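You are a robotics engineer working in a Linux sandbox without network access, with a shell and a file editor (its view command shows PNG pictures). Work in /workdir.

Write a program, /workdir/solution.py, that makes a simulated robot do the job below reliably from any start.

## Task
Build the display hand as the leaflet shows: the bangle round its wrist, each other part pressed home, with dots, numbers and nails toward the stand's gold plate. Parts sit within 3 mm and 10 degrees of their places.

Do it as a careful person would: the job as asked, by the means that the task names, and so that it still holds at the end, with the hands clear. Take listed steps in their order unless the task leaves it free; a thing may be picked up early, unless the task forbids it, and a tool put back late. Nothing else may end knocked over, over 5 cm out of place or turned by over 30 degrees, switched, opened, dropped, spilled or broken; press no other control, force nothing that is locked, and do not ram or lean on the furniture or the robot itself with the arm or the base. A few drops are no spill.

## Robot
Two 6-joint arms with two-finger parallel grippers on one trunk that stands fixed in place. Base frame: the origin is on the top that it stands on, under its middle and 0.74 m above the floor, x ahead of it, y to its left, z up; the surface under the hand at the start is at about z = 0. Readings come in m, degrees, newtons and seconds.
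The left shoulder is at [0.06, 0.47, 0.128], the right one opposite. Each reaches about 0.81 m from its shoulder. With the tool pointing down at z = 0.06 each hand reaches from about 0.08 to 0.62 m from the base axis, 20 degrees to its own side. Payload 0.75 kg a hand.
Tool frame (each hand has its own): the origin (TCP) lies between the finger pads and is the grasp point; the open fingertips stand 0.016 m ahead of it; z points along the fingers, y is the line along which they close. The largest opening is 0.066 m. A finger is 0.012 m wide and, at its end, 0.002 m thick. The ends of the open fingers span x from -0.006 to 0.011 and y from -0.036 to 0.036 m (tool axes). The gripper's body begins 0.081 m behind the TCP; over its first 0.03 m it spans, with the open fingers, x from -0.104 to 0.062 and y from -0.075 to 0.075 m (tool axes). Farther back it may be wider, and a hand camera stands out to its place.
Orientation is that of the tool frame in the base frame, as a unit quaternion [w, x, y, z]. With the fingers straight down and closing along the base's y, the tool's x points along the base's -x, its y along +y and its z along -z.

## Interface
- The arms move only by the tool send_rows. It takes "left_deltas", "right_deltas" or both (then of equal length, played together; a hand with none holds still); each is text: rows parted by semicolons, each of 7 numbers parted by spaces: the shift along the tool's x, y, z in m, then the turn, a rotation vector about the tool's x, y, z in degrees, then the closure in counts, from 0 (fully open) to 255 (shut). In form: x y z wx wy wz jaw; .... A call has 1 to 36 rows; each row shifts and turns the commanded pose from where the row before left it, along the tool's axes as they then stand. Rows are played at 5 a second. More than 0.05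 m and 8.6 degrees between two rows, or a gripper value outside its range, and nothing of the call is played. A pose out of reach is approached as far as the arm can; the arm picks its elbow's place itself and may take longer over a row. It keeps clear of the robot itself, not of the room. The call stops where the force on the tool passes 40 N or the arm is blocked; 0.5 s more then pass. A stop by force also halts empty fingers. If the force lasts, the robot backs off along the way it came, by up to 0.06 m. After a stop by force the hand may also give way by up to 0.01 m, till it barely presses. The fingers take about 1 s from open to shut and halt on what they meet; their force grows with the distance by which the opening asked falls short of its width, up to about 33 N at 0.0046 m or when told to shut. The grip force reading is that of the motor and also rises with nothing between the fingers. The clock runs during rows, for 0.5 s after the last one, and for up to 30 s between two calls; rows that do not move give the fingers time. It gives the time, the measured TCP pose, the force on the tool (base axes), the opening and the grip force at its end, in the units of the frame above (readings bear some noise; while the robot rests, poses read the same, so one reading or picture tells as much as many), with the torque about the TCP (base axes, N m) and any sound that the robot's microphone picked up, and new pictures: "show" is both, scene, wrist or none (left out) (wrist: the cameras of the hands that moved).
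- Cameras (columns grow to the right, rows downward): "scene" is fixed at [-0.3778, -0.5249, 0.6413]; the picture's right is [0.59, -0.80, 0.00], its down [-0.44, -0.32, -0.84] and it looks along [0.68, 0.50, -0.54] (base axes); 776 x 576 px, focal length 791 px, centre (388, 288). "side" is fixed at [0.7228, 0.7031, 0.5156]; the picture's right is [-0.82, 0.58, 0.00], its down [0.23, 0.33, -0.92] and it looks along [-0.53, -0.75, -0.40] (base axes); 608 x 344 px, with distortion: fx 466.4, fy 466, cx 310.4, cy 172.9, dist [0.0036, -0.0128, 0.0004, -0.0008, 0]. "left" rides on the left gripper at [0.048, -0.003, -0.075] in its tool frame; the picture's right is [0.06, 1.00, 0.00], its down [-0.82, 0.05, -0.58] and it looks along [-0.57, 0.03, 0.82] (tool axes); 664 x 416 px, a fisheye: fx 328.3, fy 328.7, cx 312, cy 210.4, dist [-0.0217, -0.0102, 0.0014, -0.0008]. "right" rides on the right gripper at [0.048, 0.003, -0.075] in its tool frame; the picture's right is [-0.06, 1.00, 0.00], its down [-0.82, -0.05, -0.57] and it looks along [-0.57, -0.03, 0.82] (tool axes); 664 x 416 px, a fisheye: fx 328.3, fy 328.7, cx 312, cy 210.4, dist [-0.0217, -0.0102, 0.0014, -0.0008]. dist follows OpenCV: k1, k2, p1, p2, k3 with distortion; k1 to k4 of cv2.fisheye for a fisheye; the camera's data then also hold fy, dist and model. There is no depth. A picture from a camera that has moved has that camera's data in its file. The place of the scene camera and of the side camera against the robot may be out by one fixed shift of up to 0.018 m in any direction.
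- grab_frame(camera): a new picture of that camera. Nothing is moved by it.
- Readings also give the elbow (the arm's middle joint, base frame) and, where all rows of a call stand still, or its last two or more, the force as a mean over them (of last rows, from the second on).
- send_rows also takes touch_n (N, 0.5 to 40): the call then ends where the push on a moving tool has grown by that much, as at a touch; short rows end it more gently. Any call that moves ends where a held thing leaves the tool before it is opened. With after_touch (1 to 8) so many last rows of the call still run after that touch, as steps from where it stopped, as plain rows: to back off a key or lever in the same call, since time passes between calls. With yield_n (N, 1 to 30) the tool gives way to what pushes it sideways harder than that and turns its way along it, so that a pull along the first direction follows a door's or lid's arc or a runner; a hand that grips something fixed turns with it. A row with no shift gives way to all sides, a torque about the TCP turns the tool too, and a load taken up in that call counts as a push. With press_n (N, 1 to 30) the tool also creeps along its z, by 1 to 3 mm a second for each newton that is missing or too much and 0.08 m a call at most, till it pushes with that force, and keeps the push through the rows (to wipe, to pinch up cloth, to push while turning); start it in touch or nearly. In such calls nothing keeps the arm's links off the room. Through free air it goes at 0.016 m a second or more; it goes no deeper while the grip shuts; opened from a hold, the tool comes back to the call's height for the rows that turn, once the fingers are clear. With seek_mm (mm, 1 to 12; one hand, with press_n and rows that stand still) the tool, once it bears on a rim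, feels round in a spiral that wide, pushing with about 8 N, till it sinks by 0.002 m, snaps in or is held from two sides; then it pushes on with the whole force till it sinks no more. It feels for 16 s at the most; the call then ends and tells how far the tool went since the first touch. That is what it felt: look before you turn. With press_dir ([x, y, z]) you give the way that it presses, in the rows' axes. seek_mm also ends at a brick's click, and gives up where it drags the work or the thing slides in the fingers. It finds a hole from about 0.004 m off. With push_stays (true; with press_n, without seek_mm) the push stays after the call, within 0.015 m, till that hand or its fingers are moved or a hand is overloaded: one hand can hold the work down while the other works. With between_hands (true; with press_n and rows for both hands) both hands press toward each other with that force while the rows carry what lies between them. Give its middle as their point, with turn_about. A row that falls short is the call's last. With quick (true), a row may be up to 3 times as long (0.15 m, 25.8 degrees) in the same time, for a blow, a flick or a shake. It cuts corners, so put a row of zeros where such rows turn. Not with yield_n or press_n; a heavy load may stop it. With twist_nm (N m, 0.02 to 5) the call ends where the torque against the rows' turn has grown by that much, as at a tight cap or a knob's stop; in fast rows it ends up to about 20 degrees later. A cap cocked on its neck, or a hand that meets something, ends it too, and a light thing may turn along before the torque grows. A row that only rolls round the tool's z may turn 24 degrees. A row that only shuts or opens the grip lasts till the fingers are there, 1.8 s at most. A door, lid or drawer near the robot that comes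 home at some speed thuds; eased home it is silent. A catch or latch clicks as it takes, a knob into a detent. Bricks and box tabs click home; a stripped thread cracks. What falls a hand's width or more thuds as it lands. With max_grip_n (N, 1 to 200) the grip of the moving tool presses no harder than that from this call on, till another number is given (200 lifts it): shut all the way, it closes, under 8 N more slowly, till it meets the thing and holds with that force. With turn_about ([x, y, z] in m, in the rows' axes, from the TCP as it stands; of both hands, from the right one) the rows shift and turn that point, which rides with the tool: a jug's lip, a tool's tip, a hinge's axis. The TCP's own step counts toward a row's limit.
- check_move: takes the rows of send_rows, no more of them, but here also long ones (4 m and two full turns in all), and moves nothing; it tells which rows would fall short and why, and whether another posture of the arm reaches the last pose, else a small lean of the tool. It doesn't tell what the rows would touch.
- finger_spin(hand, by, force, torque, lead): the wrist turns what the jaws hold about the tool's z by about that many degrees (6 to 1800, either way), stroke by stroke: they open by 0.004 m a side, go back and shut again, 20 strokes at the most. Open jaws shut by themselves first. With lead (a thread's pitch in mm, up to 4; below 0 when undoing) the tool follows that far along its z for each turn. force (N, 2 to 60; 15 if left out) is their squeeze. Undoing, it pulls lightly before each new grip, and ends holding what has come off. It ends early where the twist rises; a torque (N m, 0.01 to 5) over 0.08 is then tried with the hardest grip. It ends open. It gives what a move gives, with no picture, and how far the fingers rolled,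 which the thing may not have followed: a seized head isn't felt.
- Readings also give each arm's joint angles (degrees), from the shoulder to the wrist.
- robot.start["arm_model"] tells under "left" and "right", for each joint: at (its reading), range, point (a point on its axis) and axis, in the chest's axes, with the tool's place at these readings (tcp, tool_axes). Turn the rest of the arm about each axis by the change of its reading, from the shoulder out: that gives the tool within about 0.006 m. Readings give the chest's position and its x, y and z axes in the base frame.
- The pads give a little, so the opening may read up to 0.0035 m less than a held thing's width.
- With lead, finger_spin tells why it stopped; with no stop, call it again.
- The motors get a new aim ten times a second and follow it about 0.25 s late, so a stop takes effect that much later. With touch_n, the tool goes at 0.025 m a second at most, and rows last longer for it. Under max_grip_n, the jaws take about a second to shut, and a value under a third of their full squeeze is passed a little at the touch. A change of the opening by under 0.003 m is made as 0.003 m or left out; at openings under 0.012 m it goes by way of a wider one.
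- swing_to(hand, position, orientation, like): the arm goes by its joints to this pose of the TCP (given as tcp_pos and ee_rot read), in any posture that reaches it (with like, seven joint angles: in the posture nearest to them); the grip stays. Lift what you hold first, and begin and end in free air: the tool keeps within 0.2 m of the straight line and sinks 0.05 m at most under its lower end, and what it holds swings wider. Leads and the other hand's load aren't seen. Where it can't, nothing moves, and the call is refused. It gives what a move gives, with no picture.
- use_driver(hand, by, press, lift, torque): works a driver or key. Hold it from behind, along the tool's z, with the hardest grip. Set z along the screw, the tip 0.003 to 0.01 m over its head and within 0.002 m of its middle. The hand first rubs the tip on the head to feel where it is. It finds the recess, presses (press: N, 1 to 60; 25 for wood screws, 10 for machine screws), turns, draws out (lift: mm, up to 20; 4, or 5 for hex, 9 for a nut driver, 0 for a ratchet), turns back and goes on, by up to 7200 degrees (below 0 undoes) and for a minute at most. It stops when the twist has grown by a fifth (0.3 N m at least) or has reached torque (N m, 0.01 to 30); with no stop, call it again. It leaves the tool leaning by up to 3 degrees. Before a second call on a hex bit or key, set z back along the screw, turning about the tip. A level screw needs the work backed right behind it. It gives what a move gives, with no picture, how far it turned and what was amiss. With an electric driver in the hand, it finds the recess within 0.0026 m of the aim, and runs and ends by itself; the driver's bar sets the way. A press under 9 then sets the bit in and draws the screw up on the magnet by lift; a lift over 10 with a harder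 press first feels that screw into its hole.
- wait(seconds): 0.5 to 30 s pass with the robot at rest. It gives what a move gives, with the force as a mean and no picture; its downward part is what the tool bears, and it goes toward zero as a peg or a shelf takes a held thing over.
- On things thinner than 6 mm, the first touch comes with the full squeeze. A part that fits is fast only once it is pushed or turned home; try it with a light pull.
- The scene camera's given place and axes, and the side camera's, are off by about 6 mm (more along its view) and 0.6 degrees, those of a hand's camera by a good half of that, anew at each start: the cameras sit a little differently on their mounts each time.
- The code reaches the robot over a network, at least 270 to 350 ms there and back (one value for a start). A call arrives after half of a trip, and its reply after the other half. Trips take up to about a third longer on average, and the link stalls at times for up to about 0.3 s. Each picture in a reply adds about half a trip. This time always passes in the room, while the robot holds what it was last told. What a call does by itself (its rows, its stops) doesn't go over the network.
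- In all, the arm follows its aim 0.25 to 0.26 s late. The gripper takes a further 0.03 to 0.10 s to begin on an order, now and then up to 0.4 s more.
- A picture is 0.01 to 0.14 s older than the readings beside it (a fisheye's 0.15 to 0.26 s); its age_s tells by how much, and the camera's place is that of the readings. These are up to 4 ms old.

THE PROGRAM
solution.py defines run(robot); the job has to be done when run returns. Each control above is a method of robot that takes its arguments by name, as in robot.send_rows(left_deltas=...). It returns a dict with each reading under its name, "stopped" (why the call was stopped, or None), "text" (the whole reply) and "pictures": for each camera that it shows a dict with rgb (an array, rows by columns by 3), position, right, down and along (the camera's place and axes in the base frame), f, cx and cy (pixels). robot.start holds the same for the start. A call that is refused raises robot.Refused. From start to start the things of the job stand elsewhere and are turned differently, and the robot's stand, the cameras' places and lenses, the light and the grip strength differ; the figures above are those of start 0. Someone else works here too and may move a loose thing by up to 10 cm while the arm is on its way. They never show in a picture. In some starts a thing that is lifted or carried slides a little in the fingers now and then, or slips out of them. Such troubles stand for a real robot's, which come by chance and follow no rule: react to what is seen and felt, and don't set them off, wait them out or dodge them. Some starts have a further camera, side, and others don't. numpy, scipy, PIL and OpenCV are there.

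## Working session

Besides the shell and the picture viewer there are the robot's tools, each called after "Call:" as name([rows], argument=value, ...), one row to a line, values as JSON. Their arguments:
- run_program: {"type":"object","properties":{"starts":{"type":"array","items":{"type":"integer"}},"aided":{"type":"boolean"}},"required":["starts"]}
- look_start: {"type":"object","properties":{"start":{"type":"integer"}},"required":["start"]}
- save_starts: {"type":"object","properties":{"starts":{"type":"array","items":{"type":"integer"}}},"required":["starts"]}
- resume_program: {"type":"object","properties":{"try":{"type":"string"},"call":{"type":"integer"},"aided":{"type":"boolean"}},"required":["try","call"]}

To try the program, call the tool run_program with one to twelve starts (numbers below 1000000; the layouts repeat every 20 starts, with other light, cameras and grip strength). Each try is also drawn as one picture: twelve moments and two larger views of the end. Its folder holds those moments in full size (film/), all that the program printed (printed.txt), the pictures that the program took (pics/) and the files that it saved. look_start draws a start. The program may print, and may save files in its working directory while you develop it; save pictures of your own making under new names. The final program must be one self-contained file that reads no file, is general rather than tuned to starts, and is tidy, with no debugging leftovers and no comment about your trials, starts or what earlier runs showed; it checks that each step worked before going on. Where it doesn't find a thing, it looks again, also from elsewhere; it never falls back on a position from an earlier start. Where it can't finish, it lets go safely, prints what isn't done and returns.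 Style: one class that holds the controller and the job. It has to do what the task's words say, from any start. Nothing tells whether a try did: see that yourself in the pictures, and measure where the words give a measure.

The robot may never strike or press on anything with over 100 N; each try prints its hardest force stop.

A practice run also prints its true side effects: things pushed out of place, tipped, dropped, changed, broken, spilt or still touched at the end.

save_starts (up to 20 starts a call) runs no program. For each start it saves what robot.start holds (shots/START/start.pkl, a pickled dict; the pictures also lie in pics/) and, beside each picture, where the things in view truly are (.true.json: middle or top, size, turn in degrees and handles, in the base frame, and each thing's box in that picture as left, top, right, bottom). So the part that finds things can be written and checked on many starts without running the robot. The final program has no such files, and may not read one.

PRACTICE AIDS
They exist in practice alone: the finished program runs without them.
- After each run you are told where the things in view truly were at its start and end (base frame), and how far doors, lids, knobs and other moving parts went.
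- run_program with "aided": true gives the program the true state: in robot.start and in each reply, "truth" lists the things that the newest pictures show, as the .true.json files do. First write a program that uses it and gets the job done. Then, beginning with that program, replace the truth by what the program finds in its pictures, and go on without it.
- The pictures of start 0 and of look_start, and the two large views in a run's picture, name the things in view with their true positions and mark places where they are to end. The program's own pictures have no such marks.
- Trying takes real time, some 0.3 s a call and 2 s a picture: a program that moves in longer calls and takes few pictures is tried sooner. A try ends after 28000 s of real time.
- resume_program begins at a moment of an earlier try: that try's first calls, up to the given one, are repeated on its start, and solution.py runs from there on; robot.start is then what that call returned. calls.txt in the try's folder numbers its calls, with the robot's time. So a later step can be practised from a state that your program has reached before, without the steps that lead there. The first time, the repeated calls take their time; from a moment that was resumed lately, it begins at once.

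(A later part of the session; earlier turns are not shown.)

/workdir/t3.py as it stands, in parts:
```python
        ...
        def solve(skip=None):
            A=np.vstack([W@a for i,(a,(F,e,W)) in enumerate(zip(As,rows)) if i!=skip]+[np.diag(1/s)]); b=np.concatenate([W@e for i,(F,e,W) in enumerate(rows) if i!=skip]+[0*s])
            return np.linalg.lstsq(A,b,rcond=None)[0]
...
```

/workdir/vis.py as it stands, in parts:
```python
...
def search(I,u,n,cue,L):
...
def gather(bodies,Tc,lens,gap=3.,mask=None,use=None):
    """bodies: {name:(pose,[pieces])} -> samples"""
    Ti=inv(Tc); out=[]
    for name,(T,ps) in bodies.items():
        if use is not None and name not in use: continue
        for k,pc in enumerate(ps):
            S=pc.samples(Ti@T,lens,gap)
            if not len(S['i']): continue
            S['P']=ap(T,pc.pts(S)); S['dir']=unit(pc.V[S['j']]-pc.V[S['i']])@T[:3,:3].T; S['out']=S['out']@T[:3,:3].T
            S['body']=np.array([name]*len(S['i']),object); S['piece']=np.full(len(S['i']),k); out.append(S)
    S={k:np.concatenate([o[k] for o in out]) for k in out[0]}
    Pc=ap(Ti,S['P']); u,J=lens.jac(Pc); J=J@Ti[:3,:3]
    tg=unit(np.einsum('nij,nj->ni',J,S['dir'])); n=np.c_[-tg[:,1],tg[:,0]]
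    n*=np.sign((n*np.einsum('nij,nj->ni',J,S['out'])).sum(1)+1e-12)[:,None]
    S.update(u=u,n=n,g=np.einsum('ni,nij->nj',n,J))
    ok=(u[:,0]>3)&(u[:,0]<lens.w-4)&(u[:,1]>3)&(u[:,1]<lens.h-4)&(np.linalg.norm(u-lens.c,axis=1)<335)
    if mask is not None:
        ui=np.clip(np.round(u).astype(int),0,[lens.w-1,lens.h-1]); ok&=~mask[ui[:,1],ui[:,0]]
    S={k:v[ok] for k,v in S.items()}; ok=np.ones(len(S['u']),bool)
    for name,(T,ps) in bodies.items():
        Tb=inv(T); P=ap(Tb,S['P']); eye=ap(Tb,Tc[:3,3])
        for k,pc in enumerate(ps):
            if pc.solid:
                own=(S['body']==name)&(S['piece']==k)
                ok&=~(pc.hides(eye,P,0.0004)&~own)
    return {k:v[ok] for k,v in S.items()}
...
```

```bash
mkdir -p /workdir/src && cd /workdir/src && cat > a_geom.py <<'E'
"""Builds the display hand: wrist, bangle and palm with the left arm, fingers and nails with the right.

The outlines of the parts and of the jaws are matched in the hand cameras' pictures. One Kalman
filter holds where every part is and how each arm's readings differ from where it truly stands.
"""
from itertools import product
from types import SimpleNamespace as Record

import cv2
import numpy as np
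from scipy.ndimage import gaussian_filter1d, uniform_filter1d
from scipy.spatial import ConvexHull
from scipy.spatial.transform import Rotation

MM = 0.001
DEG = np.pi / 180


# ---------------------------------------------------------------- rigid motions

def frame(shift=(0, 0, 0), turn=(0, 0, 0)):
    pose = np.eye(4)
    pose[:3, :3] = cv2.Rodrigues(np.array(turn, float))[0]
    pose[:3, 3] = shift
    return pose


def from_axes(axes, position):
    return frame(position, Rotation.from_matrix(np.array(axes).T).as_rotvec())


def upright(x, y, z, yaw=0.0):
    return frame((x, y, z), (0, 0, yaw))


def pointing(azimuth, tilt=0.0, roll=0.0):
    """A tool that points down, its camera looking toward the azimuth, its tip swung ahead by tilt."""
    return (frame(turn=(0, 0, azimuth)) @ frame(turn=(roll, 0, 0))
            @ frame(turn=(0, np.pi - tilt, 0)))


def inverse(pose):
    back = np.eye(4)
    back[:3, :3] = pose[:3, :3].T
    back[:3, 3] = -pose[:3, :3].T @ pose[:3, 3]
    return back


def apply(pose, points):
    return np.asarray(points) @ pose[:3, :3].T + pose[:3, 3]


def moved(pose, step):
    """The pose after a shift and a turn along its own axes."""
    return pose @ frame(step[:3], step[3:])


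def step_to(start, end):
    between = inverse(start) @ end
    return np.r_[between[:3, 3], cv2.Rodrigues(between[:3, :3])[0].ravel()]


def shifted(pose, shift):
    return frame(shift) @ pose


def adjoint(pose):
    turn, (x, y, z) = pose[:3, :3], pose[:3, 3]
    result = np.zeros((6, 6))
    result[:3, :3] = result[3:, 3:] = turn
    result[:3, 3:] = np.array([[0, -z, y], [z, 0, -x], [-y, x, 0]]) @ turn
    return result


def yaw_of(pose):
    return np.arctan2(pose[1, 0], pose[0, 0])


def wrapped(angle, period=2 * np.pi):
    return (angle + period / 2) % period - period / 2


def unit(vectors):
    return vectors / np.maximum(np.linalg.norm(vectors, axis=-1, keepdims=True), 1e-12)


def doubt(*sigmas):
    """A pose's covariance from three deviations in mm and three in degrees."""
    return np.diag(np.square(np.array(sigmas) * ([MM] * 3 + [DEG] * 3)))


# ---------------------------------------------------------------- the arms

JOINTS = [0, 1, 3, 4, 5, 6]
STIFFNESS = np.array([43.0, 265.0, 227.0, 10.0, 37.0, 10.0])  # N m per radian
LAG_RISING = np.array([0.17, -0.2, 0.1, 0.27, 0.1, 0.3]) * DEG  # command less reading
LAG_FALLING = np.array([-0.17, -1.35, -0.95, -0.27, -0.3, -0.3]) * DEG
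OPENING = 0.066


def chain_of(start, hand):
    """The arm's joint axes and its tool, seen from its shoulder."""
    model = start["arm_model"][hand]
    chest = from_axes(start["chest axes"], start["chest position"])
    points = apply(chest, np.array(model["point"])[JOINTS])
    shoulder = frame(points[1])
    return Record(
        shoulder=shoulder, points=points - points[1],
        axes=unit(np.array(model["axis"])[JOINTS] @ chest[:3, :3].T),
        rest=np.array(model["at"])[JOINTS] * DEG, limits=np.array(model["range"])[JOINTS] * DEG,
        tool=inverse(shoulder) @ chest @ from_axes(model["tool_axes"], model["tcp"]))


def forward(chain, joints):
    """The tool's pose from the shoulder, and its steps along its own axes for each joint."""
    link = np.eye(4)
    points, axes = [], []
    for point, axis, angle in zip(chain.points, chain.axes, joints - chain.rest):
        points.append(apply(link, point))
        axes.append(link[:3, :3] @ axis)
        hinge = frame(turn=axis * angle)
        hinge[:3, 3] = point - hinge[:3, :3] @ point
        link = link @ hinge
    tool = link @ chain.tool
    rates = np.cross(axes, tool[:3, 3] - np.array(points))
    return tool, np.r_[(rates @ tool[:3, :3]).T, (np.array(axes) @ tool[:3, :3]).T]


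def backward(chain, tool, seed=None):
    """Joint angles for a tool pose from the shoulder, elbow up; None if out of reach."""
    joints = seed
    if seed is None:
        wrist = apply(tool, (0, 0, -0.2))
        joints = np.array([-np.arctan2(wrist[1], wrist[0]), 0.2, 1.4, 0, 1.4, 0])
        joints[5] = step_to(forward(chain, joints)[0], tool)[5]
    for _ in range(14):
        pose, rates = forward(chain, joints)
        miss = step_to(pose, tool)
        if np.abs(miss).max() < 2e-5:
            return joints if seed is not None else np.r_[joints[:5], wrapped(joints[5])]
        change = np.linalg.solve(rates.T @ rates + 1e-7 * np.eye(6), rates.T @ miss)
        joints = joints + change / max(1.0, np.abs(change).max() / 0.5)
    return None


def allowed(chain, joints):
    """Away from the joints' stops, from a straight elbow and from a straight wrist."""
    return (joints is not None and joints[2] > 24 * DEG and joints[4] > 15 * DEG
            and np.all(joints > chain.limits[:, 0] + 5 * DEG)
            and np.all(joints < chain.limits[:, 1] - 5 * DEG))


E
cat > b_models.py <<'E'
# ---------------------------------------------------------------- shapes, in mm
# Every part has its origin on its seat, z up, its front toward -y and the thumb's side toward -x.

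# How an edge shows, going outward: the weight of any change, then of more light, warmth and red.
CUES = np.array([[1, 0, 0, 0], [0, 1, 0, 0], [0, -1, 0, 0], [0, 0, 1, 0], [0, 0, -1, 0],
                 [0, 0, 0.7, 0.7], [0.5, 0, -0.5, -0.5]])
ANY, DARK, BRIGHT, PALE, WARM, GREEN, SKIN = range(7)
UNSEEN = -1

# A finger's length, its radii from foot to top, its nail tip's radius and its socket on the palm.
DIGITS = {
    "thumb": (30, (9.34, 8.91, 9.18, 8.47), 8.3, (-56, 0, 46)),
    "little": (34, (7.03, 6.74, 6.92, 6.41), 6.33, (31.5, 0, 84)),
    "index": (44, (7.95, 7.64, 7.96, 7.37), 7.22, (-31.5, 0, 84)),
    "ring": (50, (7.78, 7.42, 7.68, 7.06), 6.96, (10.5, 0, 84)),
    "middle": (57, (8.29, 7.96, 8.17, 7.56), 7.35, (-10.5, 0, 84)),
}


def oval(z, a, b=None, power=2.0, x=0.0, y=0.0, corners=32):
    angle = np.arange(corners) * 2 * np.pi / corners
    circle = np.c_[np.cos(angle), np.sin(angle)]
    flat = np.sign(circle) * np.abs(circle) ** (2 / power) * (a, b or a) + (x, y)
    return np.c_[flat, np.full(corners, z)]


def oblong(z, a, b=None, x=0.0, y=0.0):
    flat = np.array([[1, 1], [-1, 1], [-1, -1], [1, -1]]) * (a, b or a) + (x, y)
    return np.c_[flat, np.full(4, z)]


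def hull_of(points):
    planes = ConvexHull(points, qhull_options="QJ").equations
    middle = (points.min(0) + points.max(0)) / 2
    return Record(planes=planes[np.unique(planes.round(3), axis=0, return_index=True)[1]],
                  middle=middle, radius=np.linalg.norm(points - middle, axis=1).max())


def loft(rings, cue, top=UNSEEN, foot=None, closed=False):
    """The mesh edges of a body skinned over a stack of rings; cue tells how its outline shows."""
    rings = np.array(rings, float) * MM
    size = rings.shape[1]
    ahead = np.roll(rings, -1, 1)
    faces = unit(np.cross(ahead[1:] - rings[:-1], rings[1:] - ahead[:-1]))
    lid = np.tile([0.0, 0.0, 1.0], (1, size, 1))
    bands = np.r_[faces[-1:], faces, faces[:1]] if closed else np.r_[-lid, faces, lid]
    start, end, one, other = (np.concatenate(pair).reshape(-1, 3) for pair in (
        (rings, rings[:-1]), (ahead, rings[1:]), (bands[:-1], np.roll(faces, 1, 1)),
        (bands[1:], faces)))
    outline, crease = np.full(len(start), cue), np.full(len(start), UNSEEN)
    outline[:size] = cue if foot is None else foot
    crease[(len(rings) - 1) * size:len(rings) * size] = top
    return Record(start=start, end=end, one=one, other=other, out=one + other, outline=outline,
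                  crease=crease, hull=None if closed else hull_of(rings.reshape(-1, 3)))


def lines(start, end, out, facing, cue):
    """Edges drawn on a face, seen from the side that it is facing."""
    count = len(start)
    facing = np.tile(np.array(facing, float), (count, 1))
    return Record(start=np.array(start) * MM, end=np.array(end) * MM, one=facing, other=facing,
                  out=np.array(out, float), outline=np.full(count, UNSEEN),
                  crease=np.full(count, cue), hull=None)


def patch(ring, cue):
    ahead = np.roll(ring, -1, 0)
    return lines(ring, ahead, np.cross(ahead - ring, (0, 0, 1)), (0, 0, 1), cue)


def big_peg(z):
    peg = loft([oblong(z, 10.16, 6.15), oblong(z + 14.3, 10.16, 6.15), oblong(z + 16, 8.9, 5.1)],
               BRIGHT, foot=UNSEEN)
    peg.outline[12:16] = UNSEEN
    return peg


def shape_of(*pieces):
    shape = Record(**{key: np.concatenate([getattr(piece, key) for piece in pieces]) for key in
                      ("start", "end", "one", "other", "out", "outline", "crease")})
    shape.piece = np.concatenate([np.full(len(p.start), i) for i, p in enumerate(pieces)])
    shape.hulls = {i: piece.hull for i, piece in enumerate(pieces) if piece.hull}
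    points = np.concatenate([shape.start + share * (shape.end - shape.start)
                             for share in (0, 0.25, 0.5, 0.75)])
    shape.cloud = points[np.unique((points / (3 * MM)).round(), axis=0, return_index=True)[1]]
    return shape


def stand_shape():
    body = [oval(z, 78.4 - inset, 56 - inset, 2.95, corners=64)
            for z, inset in ((0, 0.8), (15.4, 0), (17, 1.5), (18, 4))]
    return shape_of(loft(body, DARK), big_peg(18), patch(oblong(18.15, 22.5, 5.6, y=-46.8), WARM))


def wrist_shape():
    body = [oval(z, a, b, 2.25, corners=40)
            for z, a, b in ((0, 27.8, 20.95), (20, 25.95, 19.2), (40, 26.2, 19.1))]
    return shape_of(loft(body, SKIN, top=BRIGHT), big_peg(40))


def bangle_shape():
    rings = [oval(6 + 6.1 * np.sin(a), 33.85 + 4.37 * np.cos(a) - 2.49 * np.sin(a) ** 2, corners=40)
             for a in np.linspace(-np.pi, np.pi, 13)]
    return shape_of(loft(rings, GREEN, closed=True))


def palm_shape():
    body = [oval(z, a, b, power, corners=40) for z, a, b, power in (
        (0, 25.7, 19, 2.33), (10, 29.4, 18.8, 2.33), (22, 34.8, 17.7, 2.57), (36, 38.7, 16, 2.81),
        (50, 41.1, 14.35, 2.81), (66, 42, 12.5, 3.8), (84, 42, 10.2, 4.74))]
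    ball = [oval(z, a, b, x=x) for z, a, b, x in (
        (12, 14.2, 14.2, -27.1), (20, 16.5, 15, -35), (28, 17, 14, -43.2), (37, 13.9, 11.9, -52.1),
        (46, 10.3, 10.3, -56))]
    sockets = [patch(oblong(z - 0.5, 3.2, x=x), DARK) for *_, (x, _, z) in DIGITS.values()]
    return shape_of(loft(body, SKIN, top=ANY), loft(ball, SKIN, top=ANY), *sockets)


def finger_shape(length, radii):
    body = [oval(length * k / 3, radius) for k, radius in enumerate(radii)]
    return shape_of(loft(body, SKIN),
                    loft([oblong(length, 2.55), oblong(length + 8, 2.5)], PALE, foot=UNSEEN),
                    loft([oblong(-11, 2.8), oblong(0, 2.8)], UNSEEN))


def nail_shape(radius):
    body = [oval(0, radius - 0.1)] + [oval(12.3 + 10.5 * np.sin(a), radius * np.cos(a))
                                      for a in np.linspace(0, 1.5, 7)]
    plate = [oval(z, radius * wide, 2.05 * thick, y=1.5 - radius, corners=16) for z, wide, thick in
             zip(np.linspace(8.4, 34, 5), (0.41, 0.79, 0.74, 0.58, 0.05), (0.6, 1, 1, 0.8, 0.2))]
    return shape_of(loft(body, SKIN), loft(plate, ANY))


# The gripper in its tool frame. A jaw's sections: z, then x from and to, y from and to past the opening.
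JAW = ((15.9, -2.8, 6.9, 0, 1.8), (-10, -12.3, 12.1, 2.6, 13.3), (-40, -23.3, 20, 5.7, 27),
       (-81, -30, 30, 5.7, 35))
PINCH = np.array([2.0, 0.0, 13.0]) * MM


def jaw_edges(width):
    """Tip, inner and outer edge of both jaws, as the hand's camera sees them."""
    half = width / MM / 2
    start = np.array([[5, half, 15.9], [-3.4, half + 0.2, 14.2], [11.3, half + 11.5, -6.1]])
    end = np.array([[-0.8, half, 15.9], [-21.2, half + 5.1, -34.4], [7.2, half + 2.4, 14.6]])
    out = np.array([[0, -1, 0], [0, -1, 0], [1, 1, 1]])
    return shape_of(*(lines(start * flip, end * flip, out * flip, (0, 0, 0), DARK)
                      for flip in ((1, 1, 1), (1, -1, 1))))


def jaw_shadow(width, side):
    """A jaw's outline with a rim round it, for leaving it out of the picture."""
    corners = np.array([[-30, 6.6, -62], [-3.2, -0.6, 16.5], [7.6, -0.6, 16.5], [7.6, 2.2, 16.5],
                        [12.8, 13.3, -7], [14.5, 26, -17], [20, 70, -30], [0, 70, -70]])
    return (corners + (0, width / MM / 2, 0)) * (1, side, 1) * MM


def gripper_hulls(width):
    half = width / MM / 2
    jaw = np.array([(x, half + y, z) for z, *span in JAW for x in span[:2] for y in span[2:]])
    boxes = [np.array(list(product(*span)), float) for span in (
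        ((-104, 62), (-75, 75), (-170, -81)), ((30, 70), (-25, 25), (-90, -62)))]
    return [hull_of(points * MM) for points in (jaw, jaw * (1, -1, 1), *boxes)]


def part_list():
    """Each part's shape, what it goes on and where, and how deep its joint is."""
    parts = {"stand": Record(shape=stand_shape())}

    def add(name, kind, shape, host, seat, depth):
        parts[name] = Record(kind=kind, shape=shape, host=host, seat=frame(np.array(seat) * MM),
                             depth=depth * MM)

    add("wrist", "wrist", wrist_shape(), "stand", (0, 0, 18), 16)
    add("bangle", "bangle", bangle_shape(), "stand", (0, 0, 18), 56)
    add("palm", "palm", palm_shape(), "wrist", (0, 0, 40), 16)
    for name, (length, radii, _, socket) in DIGITS.items():
        add(name, "finger", finger_shape(length, radii), "palm", socket, 11)
    for name, (length, _, radius, _) in DIGITS.items():
        add(name + " nail", "nail", nail_shape(radius), name, (0, 0, length), 8)
    return parts


E
cat > c_vision.py <<'E'
# ---------------------------------------------------------------- pictures

def view_of(picture):
    rgb = cv2.GaussianBlur(picture["rgb"].astype(np.float32), (0, 0), 0.7)
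    red, green, blue = np.moveaxis(rgb, 2, 0)
    light = 0.3 * red + 0.5 * green + 0.2 * blue
    tones = np.dstack([light, (red - blue) / (light + 15), (red - 2 * green + blue) / (light + 15)])
    soft = cv2.GaussianBlur(tones, (0, 0), 2)
    scale = np.dstack([2 / (soft[..., 0] + 25), np.full(light.shape + (2,), 2.0)]).astype(np.float32)
    return Record(
        rgb=rgb, tones=tones, slopes=[np.gradient(soft, axis=axis) * scale for axis in (1, 0)],
        focal=np.array([picture["f"], picture["fy"]]), bend=np.array(picture["dist"][:4]),
        centre=np.array([picture["cx"], picture["cy"]]), size=np.array(light.shape[::-1]),
        hidden=np.zeros(light.shape, np.uint8))


def project(view, points):
    """Fisheye pixels of points in the camera's frame."""
    aside = np.maximum(np.hypot(points[..., 0], points[..., 1]), 1e-9)
    angle = np.arctan2(aside, points[..., 2])
    bent = angle * np.polyval(np.r_[view.bend[::-1], 1], np.minimum(angle ** 2, 2))
    return points[..., :2] * (bent / aside)[..., None] * view.focal + view.centre


def rays_of(view, pixels):
    flat = (np.asarray(pixels, float) - view.centre) / view.focal
    angle = bent = np.maximum(np.linalg.norm(flat, axis=-1, keepdims=True), 1e-9)
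    for _ in range(8):
        angle = bent / np.polyval(np.r_[view.bend[::-1], 1], angle ** 2)
    return np.concatenate([flat * np.sin(angle) / bent, np.cos(angle)], -1)


def lookup(image, pixels):
    return cv2.remap(image, np.asarray(pixels, np.float32), None, cv2.INTER_LINEAR,
                     borderMode=cv2.BORDER_REPLICATE)


def in_sight(view, pixels):
    column, row = np.moveaxis(np.clip(pixels.round().astype(int), 0, view.size - 1), -1, 0)
    return (np.all((pixels > 3) & (pixels < view.size - 4), -1) & (view.hidden[row, column] == 0)
            & (np.linalg.norm(pixels - view.centre, axis=-1) < 330))


def behind(hull, eye, points):
    """Which points a convex body hides from the eye."""
    length = np.linalg.norm(points - eye, axis=1)
    rays = (points - eye) / length[:, None]
    toward = hull.middle - eye
    hidden = np.zeros(len(points), bool)
    near = toward @ toward - (rays @ toward) ** 2 < (hull.radius + MM) ** 2
    if near.any():
        rate = rays[near] @ hull.planes[:, :3].T
        at = (0.4 * MM - hull.planes @ np.r_[eye, 1]) / np.where(rate == 0, 1e-9, rate)
        enter, leave = np.where(rate < 0, at, -1).max(1), np.where(rate >= 0, at, 9).min(1)
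        hidden[near] = (enter < leave) & (enter < length[near] - 2 * MM) & (leave > 0)
    return hidden


def unhidden(shape, pose, others, points, piece=None):
    """Which points of a shape are hidden neither by its other pieces nor by other shapes."""
    clear = np.ones(len(points), bool)
    for other, place in [(shape, pose)] + others:
        back = inverse(place)
        local = apply(back @ pose, points)
        for number, hull in other.hulls.items():
            own = (piece == number) if other is shape else False
            clear &= ~behind(hull, back[:3, 3], local) | own
    return clear


def outline(view, shape, pose, others, gap=3.0):
    """Points along those edges of a shape that the camera sees, a gap of pixels apart."""
    sight = inverse(pose)[:3, 3] - shape.start
    one, other = (np.sum(normal * sight, 1) >= 0 for normal in (shape.one, shape.other))
    cue = np.where(one != other, shape.outline, UNSEEN)
    cue = np.where((cue == UNSEEN) & (one | other), shape.crease, cue)
    edge = np.flatnonzero(cue != UNSEEN)
    ends = project(view, apply(pose, [shape.start[edge], shape.end[edge]]))
    length = np.minimum(np.linalg.norm(ends[1] - ends[0], axis=1), 400)
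    marks = np.arange(gap / 2, length.sum(), gap)
    index = np.searchsorted(length.cumsum(), marks)
    edge, share = edge[index], (length.cumsum()[index] - marks) / length[index]
    along = shape.end[edge] - shape.start[edge]
    points = shape.end[edge] - share[:, None] * along
    keep = in_sight(view, project(view, apply(pose, points)))
    keep[keep] = unhidden(shape, pose, others, points[keep], shape.piece[edge[keep]])
    out = shape.out[edge]
    crease = (one & other)[edge] & np.any(shape.one != shape.other, 1)[edge]
    out[crease] = shape.one[edge[crease]] * (1, 1, 0)
    return Record(points=points[keep], along=along[keep], out=out[keep], cue=cue[edge[keep]])


def drawn(view, edges, pose):
    """The edge points' pixels, their outward normals and their motion with a step of the pose."""
    points = apply(pose, edges.points)
    pixels = project(view, points)
    rates = np.stack([project(view, points + 1e-5 * axis) - pixels for axis in pose[:3, :3].T], -1)
    rates /= 1e-5
    normals = unit(np.einsum("nij,nj->ni", rates, edges.along))[:, ::-1] * (1, -1)
    normals *= np.where(np.einsum("ni,nij,nj->n", normals, rates, edges.out) < 0, -1, 1)[:, None]
    return pixels, normals, np.concatenate([rates, np.cross(edges.points[:, None], rates)], -1)


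def contrast(change, cue):
    """How well changes of tone (points by tries by 3) agree with each point's cue."""
    size = np.sqrt(np.square(change) @ np.array([1, 1, 3], np.float32))
    return CUES[cue, :1] * size + np.einsum("nmk,nk->nm", change, CUES[cue, 1:])


def nearest_edges(view, pixels, normals, cue, reach):
    """For each point: how far along its normal the likeliest edge lies, and how clear that is."""
    steps = np.arange(-reach - 3, reach + 3.1, 0.5)
    line = pixels[:, None] + normals[:, None] * steps[:, None]
    tones = sum(lookup(view.tones, line + k * normals[:, None, ::-1] * (1, -1)) for k in (-1, 0, 1)) / 3
    change = 2 * gaussian_filter1d(tones, 1.5, axis=1, order=1)
    change[..., 0] /= uniform_filter1d(tones[..., 0], 9, axis=1) + 25
    fit = contrast(change, cue)
    before, here, after = fit[:, :-2], fit[:, 1:-1], fit[:, 2:]
    steps = steps[1:-1]
    peaks = (here >= before) & (here > after) & (here > 0) & (np.abs(steps) <= reach)
    score = np.sqrt(here * peaks) * np.exp(-0.5 * (steps / (0.8 * reach)) ** 2)
    best = np.arange(len(pixels)), score.argmax(1)
    bow = np.minimum(before + after - 2 * here, -1e-9)[best]
    offsets = steps[best[1]] + 0.5 * np.clip(0.5 * (before - after)[best] / bow, -1, 1)
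    return offsets, np.clip((here[best] - 0.012) / 0.04, 0, 1) * peaks[best]


def rough_fit(view, edges, pose, prior, spread):
    """The pose near this one whose outline lies best on edges, by a narrowing random search."""
    pixels, normals, rates = drawn(view, edges, pose)
    metric = np.einsum("nij,nik->jk", rates, rates) / len(pixels)
    stiffness = np.linalg.inv(spread)
    random = np.random.default_rng(0)
    best = np.zeros((1, 6))
    for width in (60, 10, 5, 2.5):
        root = np.linalg.cholesky(np.linalg.inv(stiffness / 1.5 + metric / width ** 2))
        tries = np.r_[best, best[random.integers(len(best), size=400)]
                      + random.normal(size=(400, 6)) @ root.T]
        spots = (pixels[:, None] + np.swapaxes(rates @ tries.T, 1, 2)).astype(np.float32)
        change = sum(lookup(slope, spots) * part[:, None, None].astype(np.float32)
                     for slope, part in zip(view.slopes, normals.T))
        score = np.tanh(np.maximum(contrast(change, edges.cue), 0) / 0.05).mean(0)
        away = tries + step_to(prior, pose)
        best = tries[np.argsort(0.004 * np.sum(away @ stiffness * away, 1) - score)[:16]]
    return moved(pose, best[0])


def fine_fit(view, edges, pose, prior, spread, reaches):
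    """Pulls the outline onto the edges. It may also lie a little outside or inside them all round."""
    stiffness = np.linalg.inv(spread)
    swell = 0.0
    for reach in reaches:
        pixels, normals, rates = drawn(view, edges, pose)
        offsets, clear = nearest_edges(view, pixels + swell * normals, normals, edges.cue, reach)
        slope = np.c_[np.einsum("ni,nij->nj", normals, rates), np.ones(len(pixels))]
        offsets, step = offsets + swell, np.r_[np.zeros(6), swell]
        for scale in (reach, reach / 2, reach / 3):
            miss = offsets - slope @ step
            weight = clear / (1 + (miss / max(scale, 0.8)) ** 2) ** 2
            info, pull = (slope.T * weight) @ slope, (slope.T * weight) @ offsets
            info[6, 6] += 1 / 0.3 ** 2
            held = np.r_[stiffness @ step_to(prior, pose), 0]
            step = np.linalg.solve(info + np.pad(stiffness, (0, 1)), pull - held)
        fit = Record(
            at=pose, pose=moved(pose, step[:6]), count=len(pixels),
            info=info[:6, :6] - np.outer(info[6, :6], info[6, :6]) / info[6, 6],
            pull=pull[:6] - info[6, :6] * pull[6] / info[6, 6],
            quality=np.mean(np.minimum(2 * clear, 1) * np.exp(-0.5 * (offsets - slope @ step) ** 2)))
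        pose, swell = fit.pose, step[6]
    return fit


def match(view, shape, prior, spread, others):
    """Fits a shape's pose in the camera's frame to the picture; None if too little of it shows."""
    pose = prior
    edges = outline(view, shape, pose, others, 5.0)
    if len(edges.cue) < 8:
        return None
    rates = drawn(view, edges, pose)[2]
    if np.einsum("nij,jk,nik->n", rates, spread, rates).mean() > 3 ** 2:
        few = slice(None, None, len(edges.cue) // 80 + 1)
        edges = Record(**{key: value[few] for key, value in vars(edges).items()})
        pose = rough_fit(view, edges, pose, prior, spread)
    for reaches in ((5, 4), (3, 2, 2)):
        edges = outline(view, shape, pose, others)
        if len(edges.cue) < 12:
            return None
        fit = fine_fit(view, edges, pose, prior, spread, reaches)
        pose = fit.pose
    return fit


E
```

```text
(no output)
```

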